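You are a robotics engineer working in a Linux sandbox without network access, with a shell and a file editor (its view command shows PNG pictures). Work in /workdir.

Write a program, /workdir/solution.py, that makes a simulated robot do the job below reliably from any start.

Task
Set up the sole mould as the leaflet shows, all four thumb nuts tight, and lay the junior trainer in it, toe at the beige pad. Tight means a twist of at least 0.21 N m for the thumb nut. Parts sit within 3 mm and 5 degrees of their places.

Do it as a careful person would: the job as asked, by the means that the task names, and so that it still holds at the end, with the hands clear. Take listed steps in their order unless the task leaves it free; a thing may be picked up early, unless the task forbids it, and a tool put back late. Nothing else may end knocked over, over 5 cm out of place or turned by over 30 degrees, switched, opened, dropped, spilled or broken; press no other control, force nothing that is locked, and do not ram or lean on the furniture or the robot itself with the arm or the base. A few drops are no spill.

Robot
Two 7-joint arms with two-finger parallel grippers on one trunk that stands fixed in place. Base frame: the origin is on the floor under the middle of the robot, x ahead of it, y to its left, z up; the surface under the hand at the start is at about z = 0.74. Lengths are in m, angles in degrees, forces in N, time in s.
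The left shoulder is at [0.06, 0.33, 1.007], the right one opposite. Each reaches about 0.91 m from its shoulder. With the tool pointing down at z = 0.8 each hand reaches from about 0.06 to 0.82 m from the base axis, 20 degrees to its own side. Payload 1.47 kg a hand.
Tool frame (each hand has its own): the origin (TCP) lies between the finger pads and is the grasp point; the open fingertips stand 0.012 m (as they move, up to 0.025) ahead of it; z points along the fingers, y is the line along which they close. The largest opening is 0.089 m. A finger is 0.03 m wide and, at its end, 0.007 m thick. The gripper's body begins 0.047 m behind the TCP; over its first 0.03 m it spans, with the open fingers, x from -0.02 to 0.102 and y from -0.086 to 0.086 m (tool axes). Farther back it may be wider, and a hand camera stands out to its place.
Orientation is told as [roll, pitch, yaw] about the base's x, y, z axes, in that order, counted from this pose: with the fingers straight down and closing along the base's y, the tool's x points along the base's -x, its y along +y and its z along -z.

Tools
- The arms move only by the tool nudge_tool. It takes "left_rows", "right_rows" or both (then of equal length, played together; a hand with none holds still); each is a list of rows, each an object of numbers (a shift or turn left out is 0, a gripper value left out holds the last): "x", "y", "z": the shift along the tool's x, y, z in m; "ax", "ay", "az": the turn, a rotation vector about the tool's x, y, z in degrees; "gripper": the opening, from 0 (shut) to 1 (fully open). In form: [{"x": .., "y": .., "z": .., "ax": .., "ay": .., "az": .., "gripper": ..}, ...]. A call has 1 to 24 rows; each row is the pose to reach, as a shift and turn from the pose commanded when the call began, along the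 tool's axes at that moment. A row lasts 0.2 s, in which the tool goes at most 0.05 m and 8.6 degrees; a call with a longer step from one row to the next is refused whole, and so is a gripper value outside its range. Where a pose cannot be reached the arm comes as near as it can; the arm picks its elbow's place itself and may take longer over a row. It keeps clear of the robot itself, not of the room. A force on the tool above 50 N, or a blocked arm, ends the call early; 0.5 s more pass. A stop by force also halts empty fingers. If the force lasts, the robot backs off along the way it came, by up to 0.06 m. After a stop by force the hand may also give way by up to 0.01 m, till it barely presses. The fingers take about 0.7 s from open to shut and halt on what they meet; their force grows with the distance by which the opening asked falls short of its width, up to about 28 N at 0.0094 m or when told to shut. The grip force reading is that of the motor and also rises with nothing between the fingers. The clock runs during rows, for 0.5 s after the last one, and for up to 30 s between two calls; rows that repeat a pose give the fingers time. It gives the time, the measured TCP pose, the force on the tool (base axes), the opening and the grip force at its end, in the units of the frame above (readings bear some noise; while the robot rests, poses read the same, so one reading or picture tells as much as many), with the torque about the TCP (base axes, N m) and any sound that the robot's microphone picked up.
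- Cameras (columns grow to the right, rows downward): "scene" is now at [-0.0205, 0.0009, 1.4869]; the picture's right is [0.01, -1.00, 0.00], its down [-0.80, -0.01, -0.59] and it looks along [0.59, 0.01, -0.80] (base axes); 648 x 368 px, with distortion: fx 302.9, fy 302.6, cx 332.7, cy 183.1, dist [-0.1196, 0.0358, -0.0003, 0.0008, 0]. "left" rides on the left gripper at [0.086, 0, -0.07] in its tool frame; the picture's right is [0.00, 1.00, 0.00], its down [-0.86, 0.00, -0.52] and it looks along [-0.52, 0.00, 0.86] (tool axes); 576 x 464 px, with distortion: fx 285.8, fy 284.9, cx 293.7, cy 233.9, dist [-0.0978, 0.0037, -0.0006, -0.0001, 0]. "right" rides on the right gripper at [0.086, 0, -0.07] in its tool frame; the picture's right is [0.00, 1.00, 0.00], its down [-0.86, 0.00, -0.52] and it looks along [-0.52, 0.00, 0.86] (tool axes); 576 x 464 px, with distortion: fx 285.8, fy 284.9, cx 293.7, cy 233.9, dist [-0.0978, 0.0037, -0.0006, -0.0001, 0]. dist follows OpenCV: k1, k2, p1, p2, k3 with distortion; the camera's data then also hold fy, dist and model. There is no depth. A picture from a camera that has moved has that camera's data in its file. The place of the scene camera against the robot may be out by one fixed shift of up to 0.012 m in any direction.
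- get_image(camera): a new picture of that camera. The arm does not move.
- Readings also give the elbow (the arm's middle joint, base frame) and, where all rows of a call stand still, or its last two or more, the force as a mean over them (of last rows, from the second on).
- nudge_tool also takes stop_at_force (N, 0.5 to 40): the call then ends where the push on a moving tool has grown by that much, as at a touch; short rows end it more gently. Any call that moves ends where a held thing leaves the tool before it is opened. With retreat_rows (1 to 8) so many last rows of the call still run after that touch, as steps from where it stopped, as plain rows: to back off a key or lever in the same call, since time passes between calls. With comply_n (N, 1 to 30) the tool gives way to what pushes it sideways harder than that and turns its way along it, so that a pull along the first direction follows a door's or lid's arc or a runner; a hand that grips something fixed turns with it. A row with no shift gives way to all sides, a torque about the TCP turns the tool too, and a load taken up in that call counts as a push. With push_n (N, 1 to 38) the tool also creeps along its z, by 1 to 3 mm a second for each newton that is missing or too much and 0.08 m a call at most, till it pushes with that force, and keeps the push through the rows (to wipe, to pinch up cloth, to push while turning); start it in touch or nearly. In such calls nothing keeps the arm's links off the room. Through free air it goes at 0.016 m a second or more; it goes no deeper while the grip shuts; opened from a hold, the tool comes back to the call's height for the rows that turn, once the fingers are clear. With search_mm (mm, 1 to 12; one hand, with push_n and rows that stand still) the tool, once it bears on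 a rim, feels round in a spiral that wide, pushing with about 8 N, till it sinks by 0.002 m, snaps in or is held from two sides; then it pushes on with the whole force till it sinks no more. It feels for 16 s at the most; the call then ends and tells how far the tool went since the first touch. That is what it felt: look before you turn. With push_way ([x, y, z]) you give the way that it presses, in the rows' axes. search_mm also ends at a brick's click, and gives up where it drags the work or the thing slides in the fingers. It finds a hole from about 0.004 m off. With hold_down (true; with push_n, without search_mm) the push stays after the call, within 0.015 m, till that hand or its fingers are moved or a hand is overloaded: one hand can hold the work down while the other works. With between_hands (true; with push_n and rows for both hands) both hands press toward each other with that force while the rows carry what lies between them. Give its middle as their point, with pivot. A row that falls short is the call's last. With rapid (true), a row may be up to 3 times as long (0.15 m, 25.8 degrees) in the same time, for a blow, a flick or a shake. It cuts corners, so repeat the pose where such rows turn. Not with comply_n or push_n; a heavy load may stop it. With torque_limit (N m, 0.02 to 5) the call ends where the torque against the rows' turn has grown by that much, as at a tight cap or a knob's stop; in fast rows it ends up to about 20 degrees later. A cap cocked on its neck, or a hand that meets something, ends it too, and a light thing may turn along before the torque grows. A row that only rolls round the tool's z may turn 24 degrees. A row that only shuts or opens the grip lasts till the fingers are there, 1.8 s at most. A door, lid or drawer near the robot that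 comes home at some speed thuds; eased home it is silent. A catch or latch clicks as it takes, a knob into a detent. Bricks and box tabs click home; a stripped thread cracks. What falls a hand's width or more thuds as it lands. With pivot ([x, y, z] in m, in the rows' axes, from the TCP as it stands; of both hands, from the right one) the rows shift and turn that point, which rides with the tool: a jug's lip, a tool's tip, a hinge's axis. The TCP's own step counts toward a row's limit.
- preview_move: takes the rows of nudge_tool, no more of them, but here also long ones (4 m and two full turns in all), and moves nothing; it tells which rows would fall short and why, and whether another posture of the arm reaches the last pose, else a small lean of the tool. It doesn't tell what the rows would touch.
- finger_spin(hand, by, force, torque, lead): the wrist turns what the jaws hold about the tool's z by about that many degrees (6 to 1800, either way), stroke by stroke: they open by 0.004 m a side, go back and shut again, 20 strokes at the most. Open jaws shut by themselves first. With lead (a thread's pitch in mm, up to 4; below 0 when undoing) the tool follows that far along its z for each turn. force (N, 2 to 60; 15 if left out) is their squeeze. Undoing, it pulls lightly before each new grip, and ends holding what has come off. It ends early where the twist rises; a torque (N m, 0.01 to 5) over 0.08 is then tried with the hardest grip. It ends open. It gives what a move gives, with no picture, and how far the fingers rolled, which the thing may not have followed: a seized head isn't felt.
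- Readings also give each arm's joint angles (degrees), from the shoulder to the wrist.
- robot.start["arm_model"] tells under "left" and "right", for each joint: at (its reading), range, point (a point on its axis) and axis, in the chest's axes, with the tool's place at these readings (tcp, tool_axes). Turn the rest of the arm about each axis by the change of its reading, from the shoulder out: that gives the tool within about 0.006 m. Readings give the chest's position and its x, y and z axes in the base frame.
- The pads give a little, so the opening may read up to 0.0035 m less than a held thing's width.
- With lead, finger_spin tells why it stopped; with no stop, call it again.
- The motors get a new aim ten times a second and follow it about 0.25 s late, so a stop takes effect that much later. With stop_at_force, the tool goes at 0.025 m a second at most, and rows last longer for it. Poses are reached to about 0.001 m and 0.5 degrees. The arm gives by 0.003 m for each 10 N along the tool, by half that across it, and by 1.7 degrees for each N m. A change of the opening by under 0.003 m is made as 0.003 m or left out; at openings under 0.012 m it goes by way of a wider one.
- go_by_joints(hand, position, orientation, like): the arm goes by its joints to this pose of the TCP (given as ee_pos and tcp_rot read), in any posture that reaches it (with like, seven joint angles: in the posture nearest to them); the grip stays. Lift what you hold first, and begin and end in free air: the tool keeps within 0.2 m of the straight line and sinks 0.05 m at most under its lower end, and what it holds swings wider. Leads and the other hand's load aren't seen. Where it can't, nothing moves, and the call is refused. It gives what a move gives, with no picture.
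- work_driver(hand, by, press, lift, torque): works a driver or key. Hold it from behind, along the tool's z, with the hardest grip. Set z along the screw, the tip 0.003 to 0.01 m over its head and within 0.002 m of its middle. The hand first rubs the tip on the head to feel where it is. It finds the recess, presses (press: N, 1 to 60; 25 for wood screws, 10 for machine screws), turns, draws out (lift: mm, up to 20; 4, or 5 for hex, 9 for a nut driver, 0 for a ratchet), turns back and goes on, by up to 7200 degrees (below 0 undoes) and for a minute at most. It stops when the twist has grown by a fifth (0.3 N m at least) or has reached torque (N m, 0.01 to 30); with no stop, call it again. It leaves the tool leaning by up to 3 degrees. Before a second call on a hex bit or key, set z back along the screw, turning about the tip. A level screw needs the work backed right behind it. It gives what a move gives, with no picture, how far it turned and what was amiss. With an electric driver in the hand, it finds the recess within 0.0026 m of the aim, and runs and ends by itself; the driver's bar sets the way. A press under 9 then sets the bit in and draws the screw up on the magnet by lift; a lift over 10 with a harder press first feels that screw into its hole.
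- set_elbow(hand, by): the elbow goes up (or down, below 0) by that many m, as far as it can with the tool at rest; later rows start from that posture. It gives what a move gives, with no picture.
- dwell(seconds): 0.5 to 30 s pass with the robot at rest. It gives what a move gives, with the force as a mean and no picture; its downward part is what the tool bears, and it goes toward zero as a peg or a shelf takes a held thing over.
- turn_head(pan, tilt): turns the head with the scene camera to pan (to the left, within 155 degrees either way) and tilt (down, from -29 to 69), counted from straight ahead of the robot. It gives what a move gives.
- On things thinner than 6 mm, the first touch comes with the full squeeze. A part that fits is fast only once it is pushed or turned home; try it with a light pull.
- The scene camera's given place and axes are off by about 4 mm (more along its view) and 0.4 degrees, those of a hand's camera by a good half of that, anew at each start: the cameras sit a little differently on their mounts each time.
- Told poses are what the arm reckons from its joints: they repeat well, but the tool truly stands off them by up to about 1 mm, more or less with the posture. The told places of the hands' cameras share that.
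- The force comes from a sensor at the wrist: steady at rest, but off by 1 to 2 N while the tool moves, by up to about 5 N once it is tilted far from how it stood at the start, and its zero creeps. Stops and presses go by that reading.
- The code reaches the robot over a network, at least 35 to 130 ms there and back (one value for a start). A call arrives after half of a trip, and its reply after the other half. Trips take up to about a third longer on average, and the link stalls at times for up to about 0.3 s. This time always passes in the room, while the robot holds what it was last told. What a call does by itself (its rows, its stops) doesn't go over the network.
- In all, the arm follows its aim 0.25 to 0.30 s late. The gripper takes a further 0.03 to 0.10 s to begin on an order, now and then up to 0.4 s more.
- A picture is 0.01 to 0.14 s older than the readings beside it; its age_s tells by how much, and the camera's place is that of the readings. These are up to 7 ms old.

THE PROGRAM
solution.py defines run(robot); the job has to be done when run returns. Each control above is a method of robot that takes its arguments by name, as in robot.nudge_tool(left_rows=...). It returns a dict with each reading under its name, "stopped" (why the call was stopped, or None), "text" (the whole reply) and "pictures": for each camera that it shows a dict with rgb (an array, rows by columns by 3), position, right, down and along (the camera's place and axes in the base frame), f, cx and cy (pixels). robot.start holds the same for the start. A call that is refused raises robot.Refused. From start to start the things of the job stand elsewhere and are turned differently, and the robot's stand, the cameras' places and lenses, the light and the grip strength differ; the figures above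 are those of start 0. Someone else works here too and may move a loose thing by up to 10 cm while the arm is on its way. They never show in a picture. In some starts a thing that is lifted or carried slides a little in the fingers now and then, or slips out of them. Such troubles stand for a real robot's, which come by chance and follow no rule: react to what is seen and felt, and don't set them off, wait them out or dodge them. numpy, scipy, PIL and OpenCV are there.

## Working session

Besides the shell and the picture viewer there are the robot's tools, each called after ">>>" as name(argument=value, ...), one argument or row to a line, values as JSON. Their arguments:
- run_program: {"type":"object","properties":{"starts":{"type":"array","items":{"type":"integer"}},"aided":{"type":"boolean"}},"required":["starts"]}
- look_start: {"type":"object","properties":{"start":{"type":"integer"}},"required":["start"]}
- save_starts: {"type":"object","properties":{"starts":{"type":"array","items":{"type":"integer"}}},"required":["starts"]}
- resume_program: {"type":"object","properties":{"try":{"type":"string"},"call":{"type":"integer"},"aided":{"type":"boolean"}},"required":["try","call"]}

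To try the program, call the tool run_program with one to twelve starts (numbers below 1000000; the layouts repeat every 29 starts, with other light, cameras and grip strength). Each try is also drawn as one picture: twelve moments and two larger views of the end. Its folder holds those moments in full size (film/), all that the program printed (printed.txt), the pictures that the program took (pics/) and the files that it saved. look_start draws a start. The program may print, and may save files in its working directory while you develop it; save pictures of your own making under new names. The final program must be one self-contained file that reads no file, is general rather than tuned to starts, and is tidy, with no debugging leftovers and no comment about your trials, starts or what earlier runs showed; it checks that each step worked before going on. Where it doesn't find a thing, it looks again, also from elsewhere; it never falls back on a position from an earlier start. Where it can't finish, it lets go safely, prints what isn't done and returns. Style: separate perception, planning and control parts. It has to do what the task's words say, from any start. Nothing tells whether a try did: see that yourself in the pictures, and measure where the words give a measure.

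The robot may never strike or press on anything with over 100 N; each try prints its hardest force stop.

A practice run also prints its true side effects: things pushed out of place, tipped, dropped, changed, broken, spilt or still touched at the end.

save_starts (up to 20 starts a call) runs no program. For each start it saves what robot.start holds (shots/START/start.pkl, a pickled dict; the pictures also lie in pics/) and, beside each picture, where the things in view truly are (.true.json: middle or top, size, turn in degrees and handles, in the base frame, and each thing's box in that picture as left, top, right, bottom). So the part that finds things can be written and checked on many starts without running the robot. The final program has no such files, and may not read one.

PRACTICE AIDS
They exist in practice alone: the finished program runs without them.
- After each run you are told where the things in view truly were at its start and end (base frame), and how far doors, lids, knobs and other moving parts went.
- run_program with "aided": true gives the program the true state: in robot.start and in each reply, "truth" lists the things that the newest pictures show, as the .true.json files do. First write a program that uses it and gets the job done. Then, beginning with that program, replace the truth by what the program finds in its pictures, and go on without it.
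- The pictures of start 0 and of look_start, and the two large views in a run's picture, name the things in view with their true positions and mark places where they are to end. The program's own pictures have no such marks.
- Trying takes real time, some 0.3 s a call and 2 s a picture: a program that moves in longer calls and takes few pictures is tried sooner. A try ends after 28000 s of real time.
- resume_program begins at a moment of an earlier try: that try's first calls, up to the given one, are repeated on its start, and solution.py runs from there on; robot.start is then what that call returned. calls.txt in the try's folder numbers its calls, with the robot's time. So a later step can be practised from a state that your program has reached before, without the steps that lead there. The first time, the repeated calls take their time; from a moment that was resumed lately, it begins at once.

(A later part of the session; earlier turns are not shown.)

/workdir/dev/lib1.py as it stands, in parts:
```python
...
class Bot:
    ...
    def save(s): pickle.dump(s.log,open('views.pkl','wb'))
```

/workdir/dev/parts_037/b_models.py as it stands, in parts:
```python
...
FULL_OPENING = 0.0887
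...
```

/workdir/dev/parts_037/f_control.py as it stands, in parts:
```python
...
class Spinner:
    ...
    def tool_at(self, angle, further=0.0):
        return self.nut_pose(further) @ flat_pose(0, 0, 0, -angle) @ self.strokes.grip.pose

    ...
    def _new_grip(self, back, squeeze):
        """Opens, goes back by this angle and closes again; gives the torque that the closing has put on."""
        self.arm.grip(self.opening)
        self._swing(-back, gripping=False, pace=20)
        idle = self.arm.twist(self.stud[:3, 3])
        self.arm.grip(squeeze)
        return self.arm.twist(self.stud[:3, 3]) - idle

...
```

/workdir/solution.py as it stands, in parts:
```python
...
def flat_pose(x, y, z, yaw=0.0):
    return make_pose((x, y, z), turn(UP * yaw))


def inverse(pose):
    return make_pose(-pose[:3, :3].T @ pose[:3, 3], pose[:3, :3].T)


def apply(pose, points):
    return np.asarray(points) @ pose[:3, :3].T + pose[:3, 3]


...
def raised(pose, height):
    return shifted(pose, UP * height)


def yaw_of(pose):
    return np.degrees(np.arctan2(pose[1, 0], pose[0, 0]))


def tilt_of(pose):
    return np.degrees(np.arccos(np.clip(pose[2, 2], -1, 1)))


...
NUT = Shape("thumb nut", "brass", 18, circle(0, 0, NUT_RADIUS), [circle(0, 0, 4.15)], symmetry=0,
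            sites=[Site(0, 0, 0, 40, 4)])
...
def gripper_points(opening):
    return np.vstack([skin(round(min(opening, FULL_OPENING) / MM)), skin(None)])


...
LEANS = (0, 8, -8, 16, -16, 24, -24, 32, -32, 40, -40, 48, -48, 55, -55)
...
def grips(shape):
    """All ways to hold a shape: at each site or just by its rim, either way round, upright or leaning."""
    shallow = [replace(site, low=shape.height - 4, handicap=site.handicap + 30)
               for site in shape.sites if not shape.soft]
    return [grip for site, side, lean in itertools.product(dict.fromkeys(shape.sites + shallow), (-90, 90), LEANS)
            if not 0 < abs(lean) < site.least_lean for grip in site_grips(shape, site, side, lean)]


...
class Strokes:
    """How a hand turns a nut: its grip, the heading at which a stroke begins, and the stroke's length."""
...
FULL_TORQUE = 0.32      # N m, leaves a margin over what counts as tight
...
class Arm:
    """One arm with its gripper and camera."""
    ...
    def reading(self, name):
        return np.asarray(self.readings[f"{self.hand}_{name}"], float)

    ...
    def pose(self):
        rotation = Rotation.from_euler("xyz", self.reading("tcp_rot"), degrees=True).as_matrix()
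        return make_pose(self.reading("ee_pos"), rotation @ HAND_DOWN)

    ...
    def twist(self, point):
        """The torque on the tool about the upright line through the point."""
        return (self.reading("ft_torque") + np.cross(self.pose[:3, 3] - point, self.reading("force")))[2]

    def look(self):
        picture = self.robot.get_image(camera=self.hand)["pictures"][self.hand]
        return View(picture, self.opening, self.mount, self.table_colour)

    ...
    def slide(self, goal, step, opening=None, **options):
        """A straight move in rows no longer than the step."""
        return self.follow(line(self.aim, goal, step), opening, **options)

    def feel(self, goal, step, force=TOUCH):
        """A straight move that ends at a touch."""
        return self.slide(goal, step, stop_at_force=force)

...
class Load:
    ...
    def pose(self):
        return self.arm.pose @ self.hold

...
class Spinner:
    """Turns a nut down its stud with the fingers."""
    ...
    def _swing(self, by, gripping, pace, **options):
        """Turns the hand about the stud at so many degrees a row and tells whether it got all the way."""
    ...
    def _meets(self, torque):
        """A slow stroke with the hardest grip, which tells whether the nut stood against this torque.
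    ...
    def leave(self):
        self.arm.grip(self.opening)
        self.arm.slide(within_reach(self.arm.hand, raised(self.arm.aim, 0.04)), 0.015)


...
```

View /workdir/tmp/pm.png

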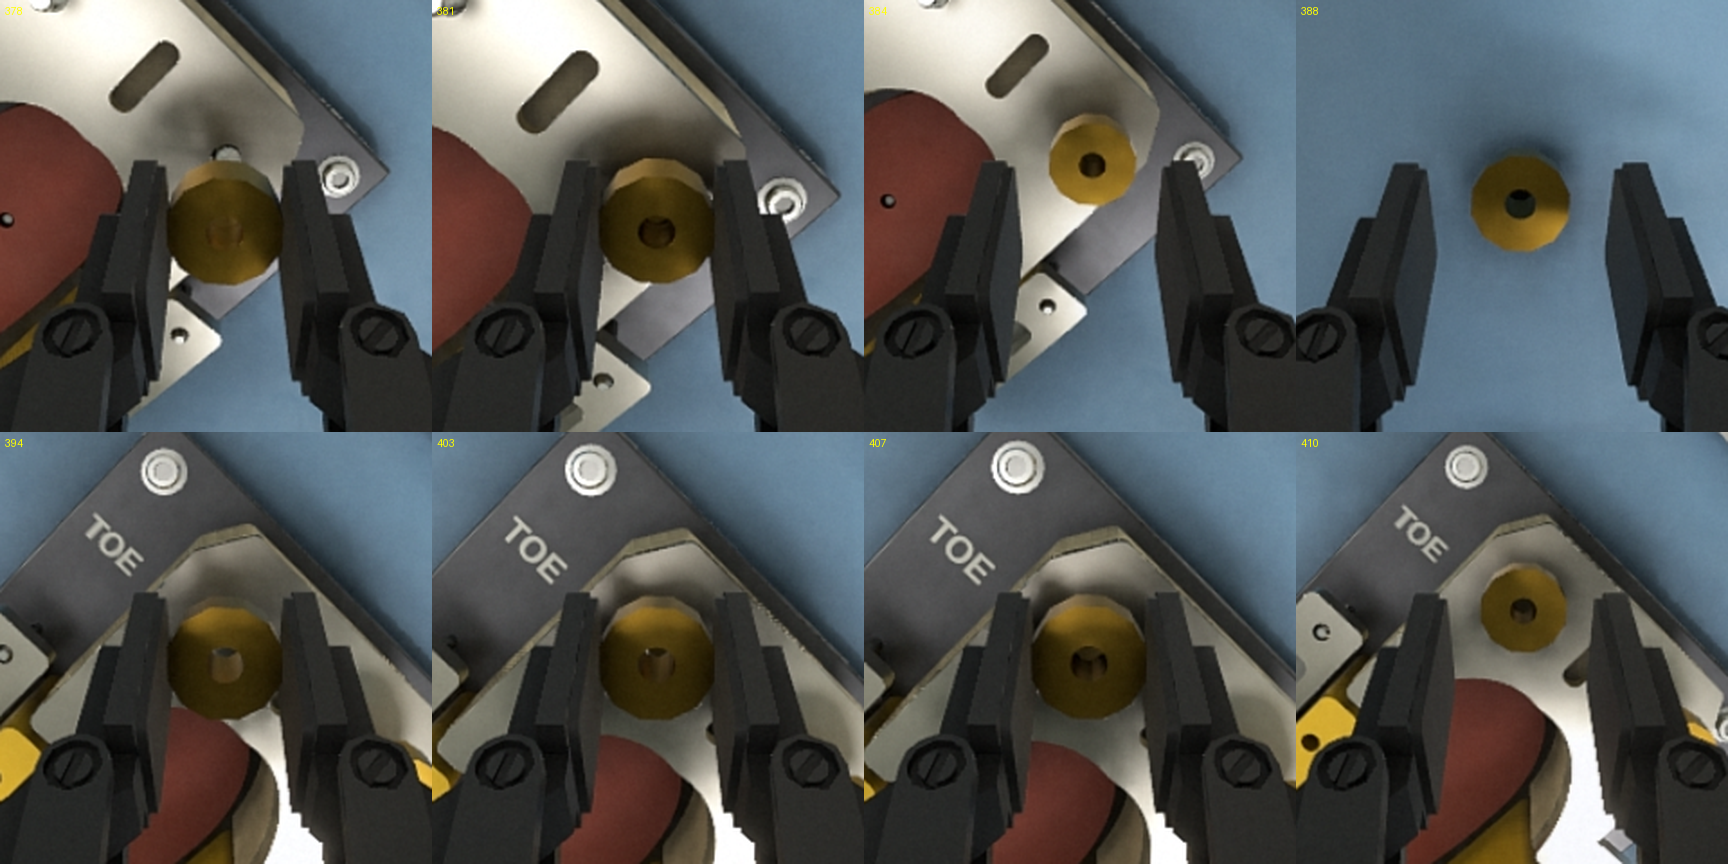

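```bash
cd /workdir/dev; tail -8 ../runs/037_start242/calls.txt; cat res.py | head -60; echo ------; cat x_nut.py | head -60; echo -----; cat build.py; sed -n '/^class Scene/,/def obstacles/p' parts/d_*.py | head -70; grep -n "NUT_RADIUS" parts/b_models.py | head -2
```

```text
518 926.6 s nudge_tool
519 930.3 s nudge_tool
520 931.3 s nudge_tool
521 935.6 s nudge_tool
522 937.1 s nudge_tool
523 938.4 s nudge_tool
524 944.1 s nudge_tool
525 945.8 s nudge_tool
_RES=_pk.loads(_z.decompress(_b64.b64decode(b'eJzt2g9UFNUeB/Bd5J/yH0GoiIeigscOIYKiEjMsKMgYcMgnSWAusrgYAsKSjycWzwSlNhEZLEutjqb9NfPVk1fqrH95loYmHiuz4o8CvkCS6j17Km92YLZYdobZ2b27M3K/x8Py27lz72fuvbPsCuW2de4SqUSbtXiw2n5lQUledjGu/d42T5GjwtXj8ktWFpaGPLmsoEgRsrIkT5UrLyqSl+Jq5yeLFMsK8otVRSXLVHgtrrajWuJqh/zs/ia1OCapwGOlWfgGPBUPxqSYLWZbiSsd1HbZqtJChfYkm5xIvGpj//FRamkUnpSUlNhHhvqCSVR4VlVseYGTN9F9oRyZ9MXiloN9N5DkLeMzqrNSifrZ/guuNjQj3TvKmuv7bhABq6fXxjSVI3UJrTslHTHIvzpaHw9vX4/UKBvHhUXIkMN7alNqklORI3EXM++S/dxJeqI6YF87ImFND4KTDLVdUe5ypQpX2itHa69L6TT4qsaSzkmfYl4vOj1GYL4+Fdr+vSYewt7wDUXK3R/6/vMTzcgj2YtKyecJ/3nRHi1ku4PpC/aUBEQgbmkV8Ykh65HU9/1uRU+KQOK+muyV5hlKHAjovNBH9pP1karBhqOzRG1HrSKudFGPysn9C55JLqZDnkKek6cg19OuUF6oKMIx+6HX4YzZ9F+Hxl7bHfqUhup2c7Zm1nQyc57SaB+mv5rdfzx04Pjruhql64H26KD26MDxzUNqVK89qtcfqjcequdB9byodh4yceVkzL4Sl7Mt2NOHe+fuO7QD2XG0/rl3TrYgd6Y9He55rZNQXjr41MmdPyKB7Z9OfeH2DWLUhl/9tnfXINvvX7G+/pOXiPNphzEfl73IG80xjvn/kSHzNcmZpzs6kbbz13vONrQgqra/u665+G9OC6bC5eTekufmFWuXirzxtN/jatvVBQXZOObMtk793XgNPHpqcqiM1T3Sz+u1Q+l6oB06uL0XqnceXaN67VG9/oacp+fRjUufN7BOQ65wNH2Fm90ebFjl1yBF75BfV/n5aG6e1H5zm7jW0P8Ysak1clPrPM3gOkHj7dd/Hl27Uo++6EWqn1hUv6bb99cxKN0fXdPja8WY8zC7il5d/fVOiTl788MxV/Se/73dmrmB0u8PfcOwa3qQffHNf/Xi+DKgwoOVEcoZI3P/eA9coSyF/Nl2uTeqsTdqpia9Uu5L/tN8S9VzNO85Hw91Pi7R3NKWjSlD6svUYyB6s3Rne+nOR3X1T1SNaQ5Qjz7ofu1D+2hdvbRCO04HUn9N+8RdZBrVbyRK12FUHYXS7e+jXKjuuB9VJw6paT/dnq7p/mg/PR5dh1KP4br+MrRnVU7RnU976Zq+Hvr8DO1l9/rp5s+kW+DpXaqF/lUtjLeAxjc2paoc3gK68/jeAl70LYCSt4CLtm35XM3rVCeuGleqjteUb91G5jRC10uo4wHoJKrzybp6LlX7aerPaOOO3tW+OXs2AaXrPqpOROn++o/P09V3qDoOpcfvr2W6+jZVo7r27VSHU3T1Vaoer2v/HOVx1F0P7aPbB1F1iK72ourpuvbeVD1Td3wcVc/R1T5Ujejam7Tlw65MtP9b3WXGLb8wuuPr935rgluervlueTv6ClM+pfblQxpb6gx3zT+peqKGniy6HjiOvqNd9m3TUIbatPV3T/4AV2xsZVz/8Mu3nllxyFzrr1DbqeRZeYqh8/PoEin2AWl1V9tkTfvjh64yQx+6ZLIb7APCwMDAwMDAwMDAwMDAwMAIJVJhhcEjVC5DIBdkIBdkIBdkIBdkINfgKGbryCKzKzaumfq31N4VGddMgVyQgVyQgVyQgVyQgVyQgVyQgVyQgVyQgVyQgVyQgVyQgVyQgVyQgVyQgVyQgVyQgV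yuI/M6Cc4ux5F5nQRnF2AgF2QgF2QgF2QgF2REyrW2g2NEOruQCyKQCzLi0op1diEXRETKtbaDYyAXZODeBRk4uyADZxdkIBdk4N4FGTi7ICO02R3GAbkgA7kgA7kgcy9whWsfyhX0VBucXHFxBRyR3mrcmlmExMFhACIxEMv7GFDMRwTlZXUITmsUVwA/PoyaXQvbWESsB8XBFZJzIFYWGXz5GUTSfUd9tfL8sXKHvRSovZe8JmitQubttcoMm0AVGdcagVzIhVzIHblcq2hHDJfNC+5azKHlf8nGjGIurhl1LKOYi2tGHMsogwbjMaY1uaZ0ZEYc2zCQCyCQCzKQCzKQCzJm0kIu+zCQCyCQCzLi4kpFxZWajSuBXMYxxMHV15rM5fWp1LghRvDsQq6BISAXRCAXvmcwOAzkAgjkggw7l/vgAuAaM7QAuLz6MR+NdRhRcKX3CNfYYeFmYBtFjFxzdGQ2GvswhsYyYnAhcPn0Yz4a2yii5xo3sNW5g5px78isPMZRzLYZgJKBc3XPDDfSwNNSY2ImrtTAU2wjGWUEwDViIL5UM3Et+RdwJnNNnC6LcelbxaJ/XWiy1pLYkfP3sNYxi0trwnsGIXE5zrpQuBxjXa7ReM6DgNACm12hcLkxzLdpRg5Xaphr6JdL5tIC4BoaA3KN53L0mvPVeej4ouGCmV2z/ugTMZfjmzChcI2Y0wEoB6953waJi2u0djDXwp/aTZ1dS39sN5lr2RittS4Xzi7kmuAVF1dqXS5zRMY1FPonmUi4VCAXZCAXZCAXZCAXZCAXZEYk12KXazL39w6o/xMC/GtlXlzqBMPvSQHvq2HHYFQxx7JcHkArcgUKZeLy9wLHMu9dQ2MLmMvWFnK5xqihINfIQC7ImMTVfxocU1+gXxr8z0mmybQSd9g1Zlp5q3CH347DHLAkd3gs2y61MHeYXaDXmuGIeLic/9rEtBjHZbmneE2v8SdYlWt07iEu+yuDcddpcGwzc/nGeAbkWtWpz+UMt9RLLCuX2w9hq4eFa22aoUAuyIiWy/RJTFBh4QrRy8YVIJidKzjvMFyhqf8IEhlXBF49j8i4HP4nx6ox4BGwdmT+CttigVyQgVyQgVyQgVyQgVyQgVyQEd57RNaISytWrki84tLC2QUakXJF4hWXVqxccXjFpRUtVxxecWlFxpWIazOISwu5QPPHvSsCsQRk9H9nJ2wtDAwMDAwMDAwMjPWDq/AstV1eQUGxAs/E1a4rSvJzC4oCVEXy3HxFEa60V47GJBW40mkDnooHY1LMFrOtxJVjq2LLnT2KZzhdu074v3nq9Jo/NyOLVzsQ7Z7TkNMVhRN2LmxDzsg628nnifcfb5mobZfY94DLscdCifCg6l+Duq8QyRKH6l8cxiG2X+Zf8ro1g3hpnf+Vvr4bSNCt7bNy9rUj7PAeREuvxOVq+5xclUqRTfKDMQkbuMDJm+i+UI5M+mJxy0FyoOQt4zOqs1KJoIfDez5paEa6d5Q11/fdIAJWT6+NaSpH6hJad0o6YpBDeOTzGT+uR2qUjePCImTI4T21KTXJqciRuIuZd8l+wtqi4+piOjiCMSkf49Uff65YeH8ro1E1IX5eTuFBRuO5mv+mbONutOFj7NSMmRp/jHke51/J/61hMbMxoezVH2ZwNtYFOvc/gY3ig+3CA87NWvEDI9b/5a37psQyYzU50YVNKOcJteVjzDod7x41iXnRu4sc1Z6OBwgm4y454rtIxtlox8eo2JH5cchZ5kW/r/6HS/v9mY0PLGjZ28t9Y9rzMeauKk4fX8K81nF36gOTI5iNtTMqZtZwNzrwMQZnrN3vynLzbN+912Z3OvN+3PRySdmXdp1cjY58jLsjz83+9Qyz8VTP3samB5nnUa48FFttz9k4mo/x7uzjeb4nmI1Zcc7rlhTuZ5zHrfOD0hZxX+sxfIwpgW8WZ37ObFweffvIphV7GOfx7DOLpjVxNzrxMU5BD7zStecqo7HrC3/vt3+pZJzHn9ywK/u5v/Y48zEmRuW94H7+MqNRnZ7a59a6jtFYVB/2bin313AXPsZLjbNPPM8yj2Ufz9r4oXQDozHvqGPI0Vc43zOufIzrr3dFPnqOeR5f/GzZqd5u5nmUhH+oXIVzNrrxMSbdXJR3pvAao1GStj4o4uxbjEb1VJvcU8c5G935GOdsfWRLQwmz8VWX6pl1U19hvK+jluTv9jvB2ejBx1jkofBv9PiG0eh66b2bY/+3i3EenT97/5kHj3I2evIx2ocGdbXcx2wMe/hhRW9pHeM8xm95N3cZZ6NCbafKXa5UUR8g3DB3zAPzVKht5UUri/G1eLCS9e3l5r7zO74ih9zskzH58rHViIcsoep66FLkzHWbbdiEhcR3uU1friRWE7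sDxzR/TbZbOznipNufniBe27rmH5lvpxCfd3XW/xa3lPhF8dFj33WnI2VrLzjcItu9tubwGDdFOsHlEob6RpGFu9omJxyv2tj/3CilV1JSUmIfGeoLJiFPrIp1jl3TJut1coq96PFAbP90KH3Zrjf/0seubaRvwWfRwdN7Eoj8rgkHTnSqiPJvny2ebTOROCJ9s8rJcT7SmfaJu/bD3AYfn6P3h8iQ5R84eVfNSUSuBeYdTu1UIbtKlW8dS5IRy89Vp2n7k59LfiPyyWJOS2bweldESiUS8oIkP7fJlt5xiXW+7TdwQSUlIf8HRDWZUQ==')))
def _restore(self):
    self.scene,self.tight=_scene(_RES)
    for h,a in self.arms.items(): a.mount,a.table_colour=_RES['arms'][h]
Job.survey=_restore
------
def _curve(sp,tag,steps=14,by=2.5):
    arm=sp.arm; P=sp.stud[:3,3]
    def tw(n):
        v=[]
        for _ in range(n): arm.follow([arm.aim]); v.append(arm.twist(P))
        return np.mean(v)
    arm.grip(sp.opening)
    idle=tw(4); arm.grip(0); out=[(0,round(idle-tw(2),3),round(arm.opening*1000,1))]; a0=sp.angle
    for k in range(steps):
        arm.follow([sp._tool(a0+(k+1)*by)]); sp.angle=a0+(k+1)*by
        out.append((round(-yaw_of(inverse(sp.stud)@arm.pose@inverse(sp.strokes.grip.pose))-a0,1),round(idle-tw(3),3),round(arm.opening*1000,1)))
    L('CURVE',tag,'force',arm.reading('finger_force'),' '.join('%s:%s/%s'%o for o in out))
def _do(self):
    self.survey()
    arm=self.arms['left']; seat=NUT_SEATS[0]; st=plan_strokes(self.scene,seat)
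    stud=self.scene.moulds['left']@seat.pose@flat_pose(0,0,0,st.heading)
    sp=Spinner(arm,stud,st,st.grip.width+0.008); sp.turned=3014
    sp.angle=-yaw_of(inverse(stud)@arm.aim@inverse(st.grip.pose))
    def to(sp,a): sp.arm.grip(sp.opening); sp._swing(a-sp.angle,gripping=False,pace=7.5); sp.arm.follow([sp._tool(a)]); sp.angle=a
    def phase(sp):
        W=[]
        for a in range(0,30,5): to(sp,a); sp.arm.grip(0); W.append(sp.arm.opening*1000)
        ph=np.degrees(np.angle(sum((28.1-w)*np.exp(2j*np.pi*a/30) for a,w in zip(range(0,30,5),W))))/12%30
        L('PEAK phase',np.array(W),ph); return ph
    def probe(sp,tag,ph):
        arm=sp.arm; P=sp.stud[:3,3]; out=[]
        for lim in (0.18,0.21,0.24,0.27,0.30,0.33,0.18,0.21,0.24,0.27,0.30,0.33):
            to(sp,ph); idle=arm.twist(P)
            arm.grip(0); t0=arm.twist(P); w0=arm.opening
            done=arm.follow([sp._tool(ph+s) for s in (3,6,9,12)],torque_limit=lim)
            sp.angle=-yaw_of(inverse(sp.stud)@arm.aim@inverse(sp.strokes.grip.pose))
            out.append('%.2f%+.2f/%.1f:%s%.1f'%(lim,t0-idle,w0*1000,'-' if done else 'S',arm.opening*1000))
        L('PEAK',tag,' '.join(out))
    probe(sp,'far lean 24',phase(sp)); sp.leave()
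    seat=NUT_SEATS[2]; st=plan_strokes(self.scene,seat); arm=self.use(st.hand)
    stud=self.scene.moulds[arm.hand]@seat.pose@flat_pose(0,0,0,st.heading)
    self.go(arm,stud@st.grip.pose,st.grip.width+0.008)
    sp=Spinner(arm,stud,st,st.grip.width+0.008); sp.engage(); L('down',sp.run_down(),sp.turned)
    sp.stud=stud@flat_pose(0,0,0,-120); sp.angle-=120
    to(sp,0); arm.grip(0); sp._swing(75,gripping=True,pace=3)
    ph=phase(sp)
    for lean in (0,16,24):
        arm.grip(sp.opening); st.grip=[g for g in grips(NUT)[:len(LEANS)] if g.lean==lean][0]; arm.slide(sp._tool(sp.angle),0.004)
        probe(sp,'lean %d'%lean,ph)
    sp.leave()
Job.do=_do
Job.left_to_do=lambda s:[]
-----
import glob,sys
src=''.join(open(f).read() for f in sorted(glob.glob('/workdir/dev/parts/*.py')))
open('/workdir/dev/sol.py','w').write(src.rstrip()+'\n')
if len(sys.argv)>1:
    extra=''.join('\n\n'+open('/workdir/dev/'+f).read() for f in sys.argv[1:] if f!='final')
    open('/workdir/solution.py','w').write(src.rstrip()+'\n'+extra)
202:        head = along_outline(oblong(0, (9 + NUT_NECK) / 2, 2 * NUT_RADIUS, 9 - NUT_NECK), self.height, 1.5)
211:        radius = np.where(y > NUT_NECK * MM - 1e-4, NUT_RADIUS, HUB_RADIUS) * MM
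```

```bash
cd /workdir/dev; cat > x_n2.py <<'E'
def run(robot):
    arm=Arm(robot,'left'); P0=arm.pose
    grip=min(grips(NUT)[:len(LEANS)],key=lambda g:tilt_of(P0@inverse(g.pose)))
    n=P0@inverse(grip.pose)
    print('lean',grip.lean,'width',grip.width,'nut',n[:3,3].round(4),'tilt',tilt_of(n),'open',arm.opening,'ff',arm.reading('finger_force'),arm.reading('joint angles'))
    stud=flat_pose(n[0,3],n[1,3],n[2,3]+0.008,yaw_of(n)+270)
    sp=Spinner(arm,stud,Strokes('left',grip,0,270),3780); sp.angle=270.
    P=stud[:3,3]
    print('twist now',arm.twist(P),arm.reading('force'))
    arm.grip(sp.opening); print('twist open',arm.twist(P),arm.reading('force'))
    sp._swing(-135,gripping=False,pace=20)
    back=arm.aim
    sp.leave(); arm.look(); up=arm.aim
    arm.grip(0)
    arm.feel(raised(arm.aim,-0.04),0.002)
    print('touch: lowest finger point',apply(arm.pose,gripper_points(0.0))[:,2].min(),'tcp',arm.pose[:3,3].round(4),'rise over grip',(arm.pose[2,3]-back[2,3]),arm.readings['stopped'])
    arm.slide(up,0.01); arm.grip(sp.opening); arm.feel(back,0.004)
    def curve(tag,squeeze,steps,by):
        arm.grip(sp.opening); idle=arm.twist(P); arm.grip(squeeze); out=[]
        print(tag,'finger force',arm.reading('finger_force'),'open',arm.opening)
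        for k in range(steps):
            sp._swing(by,gripping=True,pace=7); out.append('%.0f:%.3f/%.1f'%(sp.angle,idle-arm.twist(P),arm.opening*1000))
        print(tag,' '.join(out))
    curve('light',grip.width-0.006,12,5)
    curve('hard',0,12,5)
    for k in range(3):
        print('meets',sp._meets(FULL_TORQUE),sp.angle,arm.readings['stopped'])
    sp.leave(); arm.look()
E
python3 build.py x_n2.py; tail -3 ../solution.py
```

```text
    for k in range(3):
        print('meets',sp._meets(FULL_TORQUE),sp.angle,arm.readings['stopped'])
    sp.leave(); arm.look()
```

>>> resume_program(
  try="037_start242",
  call=521,
)

```text
start 242: the program ran to its end; ended at 1009 s after 53 calls; force stops 0; side effects: none; picture: runs/038_start242/film.png
truly, at the start (base frame, m): brown sole pad middle [0.507, -0.199, 0.745], turned -85.0 degrees; wall block middle [0.715, 0.284, 0.752], turned 61.0 degrees; wall block middle [0.743, 0.346, 0.752], turned -145.0 degrees; wall block middle [0.754, -0.039, 0.752], turned 112.0 degrees; wall block middle [0.753, 0.488, 0.752], turned 135.0 degrees; wall block middle [0.68, 0.449, 0.752], turned -65.0 degrees; wall block middle [0.855, 0.547, 0.752], turned -27.0 degrees; slotted cover middle [0.613, -0.049, 0.744], turned -91.0 degrees; slotted cover middle [0.632, -0.112, 0.744], turned -97.0 degrees; yellow side pad middle [0.402, -0.021, 0.765], turned -119.0 degrees; yellow side pad middle [0.439, -0.104, 0.765], turned -84.0 degrees; grey heel pad middle [0.411, 0.298, 0.761], turned -48.0 degrees; beige toe pad middle [0.563, 0.295, 0.761], turned -87.0 degrees; heel clamp plate middle [0.686, 0.589, 0.743], turned 88.0 degrees; toe clamp plate middle [0.556, 0.474, 0.752], turned 176.0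 degrees; junior trainer middle [0.581, -0.329, 0.791], turned 98.0 degrees
truly, at the end (base frame, m): brown sole pad middle [0.555, 0.11, 0.763], turned -90.0 degrees; wall block middle [0.597, 0.191, 0.77], turned 90.0 degrees; wall block middle [0.513, 0.191, 0.77], turned -90.0 degrees; wall block middle [0.597, 0.029, 0.77], turned 90.0 degrees; wall block middle [0.555, 0.029, 0.77], turned 90.0 degrees; wall block middle [0.555, 0.191, 0.77], turned -90.0 degrees; wall block middle [0.513, 0.029, 0.77], turned -90.0 degrees; slotted cover middle [0.556, 0.029, 0.786], turned -90.0 degrees; slotted cover middle [0.554, 0.191, 0.786], turned -90.0 degrees; yellow side pad middle [0.555, 0.164, 0.783], turned -90.0 degrees; yellow side pad middle [0.555, 0.056, 0.783], turned -90.0 degrees; grey heel pad middle [0.434, 0.11, 0.779], turned -90.0 degrees; beige toe pad middle [0.676, 0.111, 0.779], turned -90.0 degrees; heel clamp plate middle [0.434, 0.11, 0.803], turned -90.0 degrees; toe clamp plate middle [0.676, 0.111, 0.803], turned -90.0 degrees; junior trainer middle [0.581, -0.329, 0.791], turned 98.0 degrees
lean 0 width 0.02743462513183368 nut [0.7033 0.0745 0.8051] tilt 0.2828424252762847 open 0.0269 ff 15.5 [   8.5   56.8   25.4   57.1  -22.5   70.1 -118.2]
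twist now 0.021286835346960725 [-11.2  -6.4  -0.5]
twist open 0.0001676703525300971 [-1.2 -0.9 -1.3]
touch: lowest finger point 0.8244098918945703 tcp [0.7093 0.0825 0.8492] rise over grip 0.014886914379257044 stopped in row 17 (left hand): the force on the tool changed by as much as was asked; the commanded pose now lies on the row's line, as far along as the tool got
light finger force 16.7 open 0.0272
light 140:-0.029/27.2 145:-0.030/27.2 150:-0.021/27.2 155:-0.022/27.2 160:-0.008/27.2 165:-0.042/27.2 170:-0.035/27.2 175:-0.028/27.2 180:-0.032/27.2 185:-0.037/27.2 190:-0.043/27.2 195:-0.042/27.2
hard finger force 27.7 open 0.0272
hard 200:-0.038/27.2 205:-0.051/27.2 210:-0.045/27.2 215:-0.052/27.2 221:-0.046/27.2 226:-0.049/27.2 231:-0.053/27.2 236:-0.044/27.2 241:-0.042/27.2 246:-0.035/26.9 251:-0.048/26.9 256:-0.047/26.9
meets False 60.94030783758927 None
meets False 60.951652966605394 None
meets False 60.927137614232336 None
```

```bash
cd /workdir; cp dev/solution_good_037.py solution.py
```

```text
(no output)
```

```bash
cd /workdir; ls runs/038_start242/pics; python3 - <<'E'
from PIL import Image
import glob
fs=sorted(f for f in glob.glob('/workdir/runs/038_start242/pics/*left.png'))
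print(fs)
W=Image.new('RGB',(864*2,696))
for i,f in enumerate(fs[-2:]):
    W.paste(Image.open(f).convert('RGB').resize((864,696),Image.LANCZOS),(864*i,0))
W.save('/workdir/tmp/pm.png')
E
```

```text
578_left.json
578_left.png
627_left.json
627_left.png
['/workdir/runs/038_start242/pics/578_left.png', '/workdir/runs/038_start242/pics/627_left.png']
```

View /workdir/tmp/pm.png

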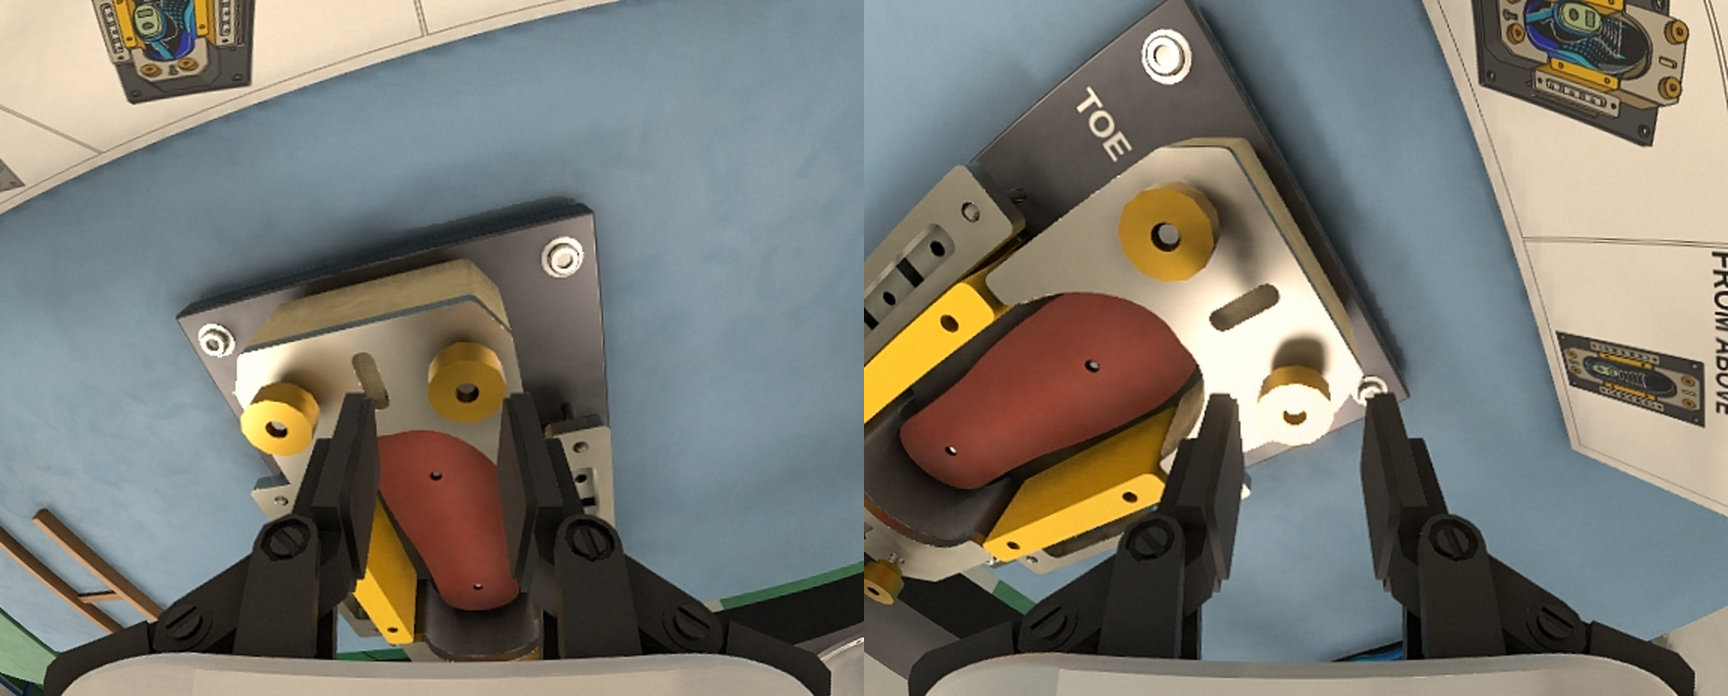

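```bash
cd /workdir/dev; sed -n '/^def within_reach/,/^def /p;/^def posture/,/^def /p;/^def blend/,/^def /p' parts/*.py; grep -n "^REACH\|^SHOULDERS" parts/*.py; cat > x_n2.py <<'E'
def run(robot):
    arm=Arm(robot,'left'); P0=arm.pose
    grip=grips(NUT)[0]
    print('grip',grip.pose.round(4))
    n=P0@inverse(grip.pose)
    true=np.array([0.701,0.073,0.805])
    def show(tag,target=None):
        p=arm.pose
        print('%-8s'%tag,'pos-true',((p@inverse(grip.pose))[:3,3]-true).round(4)*1000,'aim-true',((arm.aim@inverse(grip.pose))[:3,3]-true).round(4)*1000,'tilt %.1f'%tilt_of(p@inverse(grip.pose)),'F',arm.reading('force'),'open %.1f'%(arm.opening*1000),arm.reading('joint angles'),'t %.1f'%arm.readings['time'],arm.readings['stopped'], arm.readings['text'][:0])
    show('start'); print(arm.readings['text'])
    arm.readings=robot.nudge_tool(left_rows=[{'gripper':0.05/FULL_OPENING}]); show('opened')
    arm.readings=robot.dwell(seconds=1); show('dwell')
    arm.aim=arm.pose
    stud=flat_pose(0.701,0.073,n[2,3]+0.008,yaw_of(n)+270)
    sp=Spinner(arm,stud,Strokes('left',grip,0,270),3780); sp.angle=270.
    arm.slide(sp.tool_at(270),0.004); show('centred')
    f=Arm.follow
    def logged(self,poses,opening=None,**o):
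        r=f(self,poses,opening,**o); show('%d rows'%len(poses)); 
        if len(poses)>1 and ('short' in self.readings['text'] or 'reach' in self.readings['text']): print(self.readings['text'][:400])
        return r
    Arm.follow=logged
    # free swings, stopping every 45 degrees
    for k in range(6): sp._swing(-45,gripping=False,pace=20)
    print('undo')
    for k in range(3):
        arm.grip(sp.opening); sp._swing(270-sp.angle,gripping=False,pace=20); arm.grip(grip.width-0.006); sp._swing(-270,gripping=False,pace=20)
    print('down')
    for k in range(6):
        sp._new_grip(30*((sp.angle+5)//30),grip.width-0.006)
        if not sp._swing(270-sp.angle,gripping=True,pace=20,torque_limit=0.1): break
    sp.leave()
E
python3 build.py x_n2.py
```

```text
def blend(first, second, share):
    """The pose that lies this share of the way from the first to the second."""
    step = inverse(first) @ second
    return first @ make_pose(step[:3, 3] * share, turn(turn_vector(step) * share))


def line(start, end, step, angle=5.0):
def posture(hand, poses):
    """For tool poses: the arm's stretch (m), the wrist's bend and its roll (0 with the camera outward)."""
    across, along, position = poses[..., :3, 0], poses[..., :3, 2], poses[..., :3, 3]
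    wrist, outward = wrist_of(hand, position, along)
    stretch = np.linalg.norm(wrist, axis=-1)
    corner = np.arccos(np.clip((FOREARM ** 2 + stretch ** 2 - UPPER_ARM ** 2) / (2 * FOREARM * stretch), -1, 1))
    bend = np.degrees(np.arctan2((wrist * outward).sum(-1), (wrist * along).sum(-1)) - corner) - 12.7
    roll = np.degrees(np.arctan2((np.cross(outward, across) * along).sum(-1), (outward * across).sum(-1)))
    return stretch, bend, roll


def tool_pose(hand, position, lean=np.zeros(3), roll=0.0):
def within_reach(hand, pose):
    """The pose, drawn level toward the shoulder as far as the arm needs."""
    wrist = wrist_of(hand, pose[:3, 3], pose[:3, 2])[0]
    excess = np.linalg.norm(wrist[:2]) - np.sqrt((REACH + 0.003) ** 2 - wrist[2] ** 2)
    return shifted(pose, -unit(wrist * (1, 1, 0)) * max(excess, 0))


def sweep(hand, stops, roll, step=0.042, angle=7.5):
parts/d_kin.py:5:SHOULDERS = {"left": np.array([0.06, 0.33, 1.007]), "right": np.array([0.06, -0.33, 1.007])}
parts/d_kin.py:8:REACH = 0.641                               # of the wrist's middle, from the shoulder
```

>>> resume_program(
  try="037_start242",
  call=521,
)

```text
start 242: the program ran to its end; ended at 1013 s after 39 calls; force stops 0; side effects: none; picture: runs/039_start242/film.png
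truly, at the start (base frame, m): brown sole pad middle [0.507, -0.199, 0.745], turned -85.0 degrees; wall block middle [0.715, 0.284, 0.752], turned 61.0 degrees; wall block middle [0.743, 0.346, 0.752], turned -145.0 degrees; wall block middle [0.754, -0.039, 0.752], turned 112.0 degrees; wall block middle [0.753, 0.488, 0.752], turned 135.0 degrees; wall block middle [0.68, 0.449, 0.752], turned -65.0 degrees; wall block middle [0.855, 0.547, 0.752], turned -27.0 degrees; slotted cover middle [0.613, -0.049, 0.744], turned -91.0 degrees; slotted cover middle [0.632, -0.112, 0.744], turned -97.0 degrees; yellow side pad middle [0.402, -0.021, 0.765], turned -119.0 degrees; yellow side pad middle [0.439, -0.104, 0.765], turned -84.0 degrees; grey heel pad middle [0.411, 0.298, 0.761], turned -48.0 degrees; beige toe pad middle [0.563, 0.295, 0.761], turned -87.0 degrees; heel clamp plate middle [0.686, 0.589, 0.743], turned 88.0 degrees; toe clamp plate middle [0.556, 0.474, 0.752], turned 176.0 degrees; junior trainer middle [0.581, -0.329, 0.791], turned 98.0 degrees
truly, at the end (base frame, m): brown sole pad middle [0.555, 0.11, 0.763], turned -90.0 degrees; wall block middle [0.597, 0.191, 0.77], turned 90.0 degrees; wall block middle [0.597, 0.029, 0.77], turned 90.0 degrees; wall block middle [0.555, 0.029, 0.77], turned 90.0 degrees; wall block middle [0.555, 0.191, 0.77], turned -90.0 degrees; wall block middle [0.513, 0.029, 0.77], turned -90.0 degrees; slotted cover middle [0.556, 0.029, 0.786], turned -90.0 degrees; slotted cover middle [0.554, 0.191, 0.786], turned -90.0 degrees; yellow side pad middle [0.555, 0.164, 0.783], turned -90.0 degrees; yellow side pad middle [0.555, 0.056, 0.783], turned -90.0 degrees; grey heel pad middle [0.434, 0.11,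 0.779], turned -90.0 degrees; beige toe pad middle [0.676, 0.111, 0.779], turned -90.0 degrees; heel clamp plate middle [0.434, 0.11, 0.803], turned -90.0 degrees; toe clamp plate middle [0.676, 0.111, 0.803], turned -90.0 degrees; junior trainer middle [0.581, -0.329, 0.791], turned 98.0 degrees; thumb nut middle [0.407, 0.14, 0.822], turned -57.0 degrees
.4  16.9  69.8 135.1] t 979.1 None 
14 rows  pos-true [-1.7 -0.7 -1.9] aim-true [-0.4 -0.2 -0.3] tilt 0.2 F [-0.8 -5.  -1.5] open 26.9 [   8.5   56.7   25.9   57.4  -22.7   70.4 -118.3] t 982.5 None 
1 rows   pos-true [-1.6 -0.7 -1.7] aim-true [-0.8 -0.3 -0.7] tilt 0.2 F [-1.1 -1.1 -1.4] open 35.2 [   8.5   56.8   25.9   57.4  -22.7   70.4 -118.5] t 984.1 None 
14 rows  pos-true [-0.3  1.6  0.5] aim-true [-0.1  0.5  0.3] tilt 0.3 F [-1.  -1.1 -1.4] open 35.2 [ 32.1  55.7 -19.6  57.2  17.   69.9 135.7] t 987.7 None 
1 rows   pos-true [-0.2  1.9  0.6] aim-true [-0.1  0.9  0.4] tilt 0.3 F [-0.8 -1.2 -1.4] open 27.2 [ 32.1  55.6 -19.6  57.2  17.   69.8 135.6] t 988.8 None 
14 rows  pos-true [-0.6 -0.3 -0.4] aim-true [-0.2 -0.1 -0. ] tilt 0.2 F [-3.7 -2.6 -1.4] open 26.9 [   8.3   56.3   25.8   58.   -22.8   69.8 -118.1] t 992.7 None 
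1 rows   pos-true [0.6 0.9 0.7] aim-true [0.1 0.2 0.2] tilt 0.2 F [-1.1 -1.2 -1.5] open 35.2 [   8.4   56.4   25.7   57.6  -22.6   70.1 -117.8] t 993.7 None 
14 rows  pos-true [1.2 0.9 0.3] aim-true [0.4 0.3 0.2] tilt 0.1 F [-0.8 -1.2 -1.4] open 35.2 [ 32.   55.8 -19.6  56.9  17.   69.8 135.4] t 997.2 None 
1 rows   pos-true [ 0.5  0.8 -0.3] aim-true [0.4 0.4 0.1] tilt 0.2 F [-1.3 -1.1 -1.3] open 26.9 [ 31.9  55.8 -19.5  56.9  17.   69.8 135.3] t 998.3 None 
14 rows  pos-true [ 0.2  0.2 -1.1] aim-true [ 0.1  0.1 -0.2] tilt 0.2 F [-0.5 -1.6 -3.4] open 26.9 [   8.8   57.    25.6   56.7  -22.7   70.7 -118.1] t 1002.7 None 
1 rows   pos-true [0.3 0.5 0.2] aim-true [ 0.1  0.2 -0.1] tilt 0.2 F [-0.9 -1.  -1.2] open 35.2 [   8.7   56.9   25.6   56.8  -22.7   70.8 -118. ] t 1004.6 None 
14 rows  pos-true [-0.2  0.7  0.3] aim-true [-0.1  0.2  0.2] tilt 0.2 F [-0.8 -1.  -1.2] open 35.2 [ 32.1  55.3 -19.6  57.9  17.4  69.3 135.2] t 1008.1 None 
1 rows   pos-true [0.5 1.1 0.1] aim-true [0.1 0.5 0.2] tilt 0.2 F [ 2.4 -0.5 -1.2] open 26.9 [ 32.1  55.3 -19.6  57.9  17.3  69.1 135.2] t 1009.1 None 
14 rows  pos-true [-0.2  0.  -0.3] aim-true [-0.2  0.  -0.3] tilt 0.0 F [-0.5 -2.6 -1.4] open 26.9 [26.7 54.4 -9.2 57.8  8.  68.4 78. ] t 1010.7 stopped in row 5 (left hand): the torque grew by the amount asked; the commanded pose is now the measured one 
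1 rows   pos-true [ 0.2  1.3 -0.1] aim-true [-0.1  0.4 -0.2] tilt 0.0 F [-0.8 -1.1 -1.3] open 35.5 [26.7 54.2 -9.2 58.1  8.  68.2 77.9] t 1011.8 None 
3 rows   pos-true [ 0.4  1.  40.5] aim-true [ 0.1  0.6 40. ] tilt 0.1 F [-0.9 -1.3 -1.3] open 35.2 [26.4 52.7 -9.3 54.   7.7 73.7 78.2] t 1013.3 None
```

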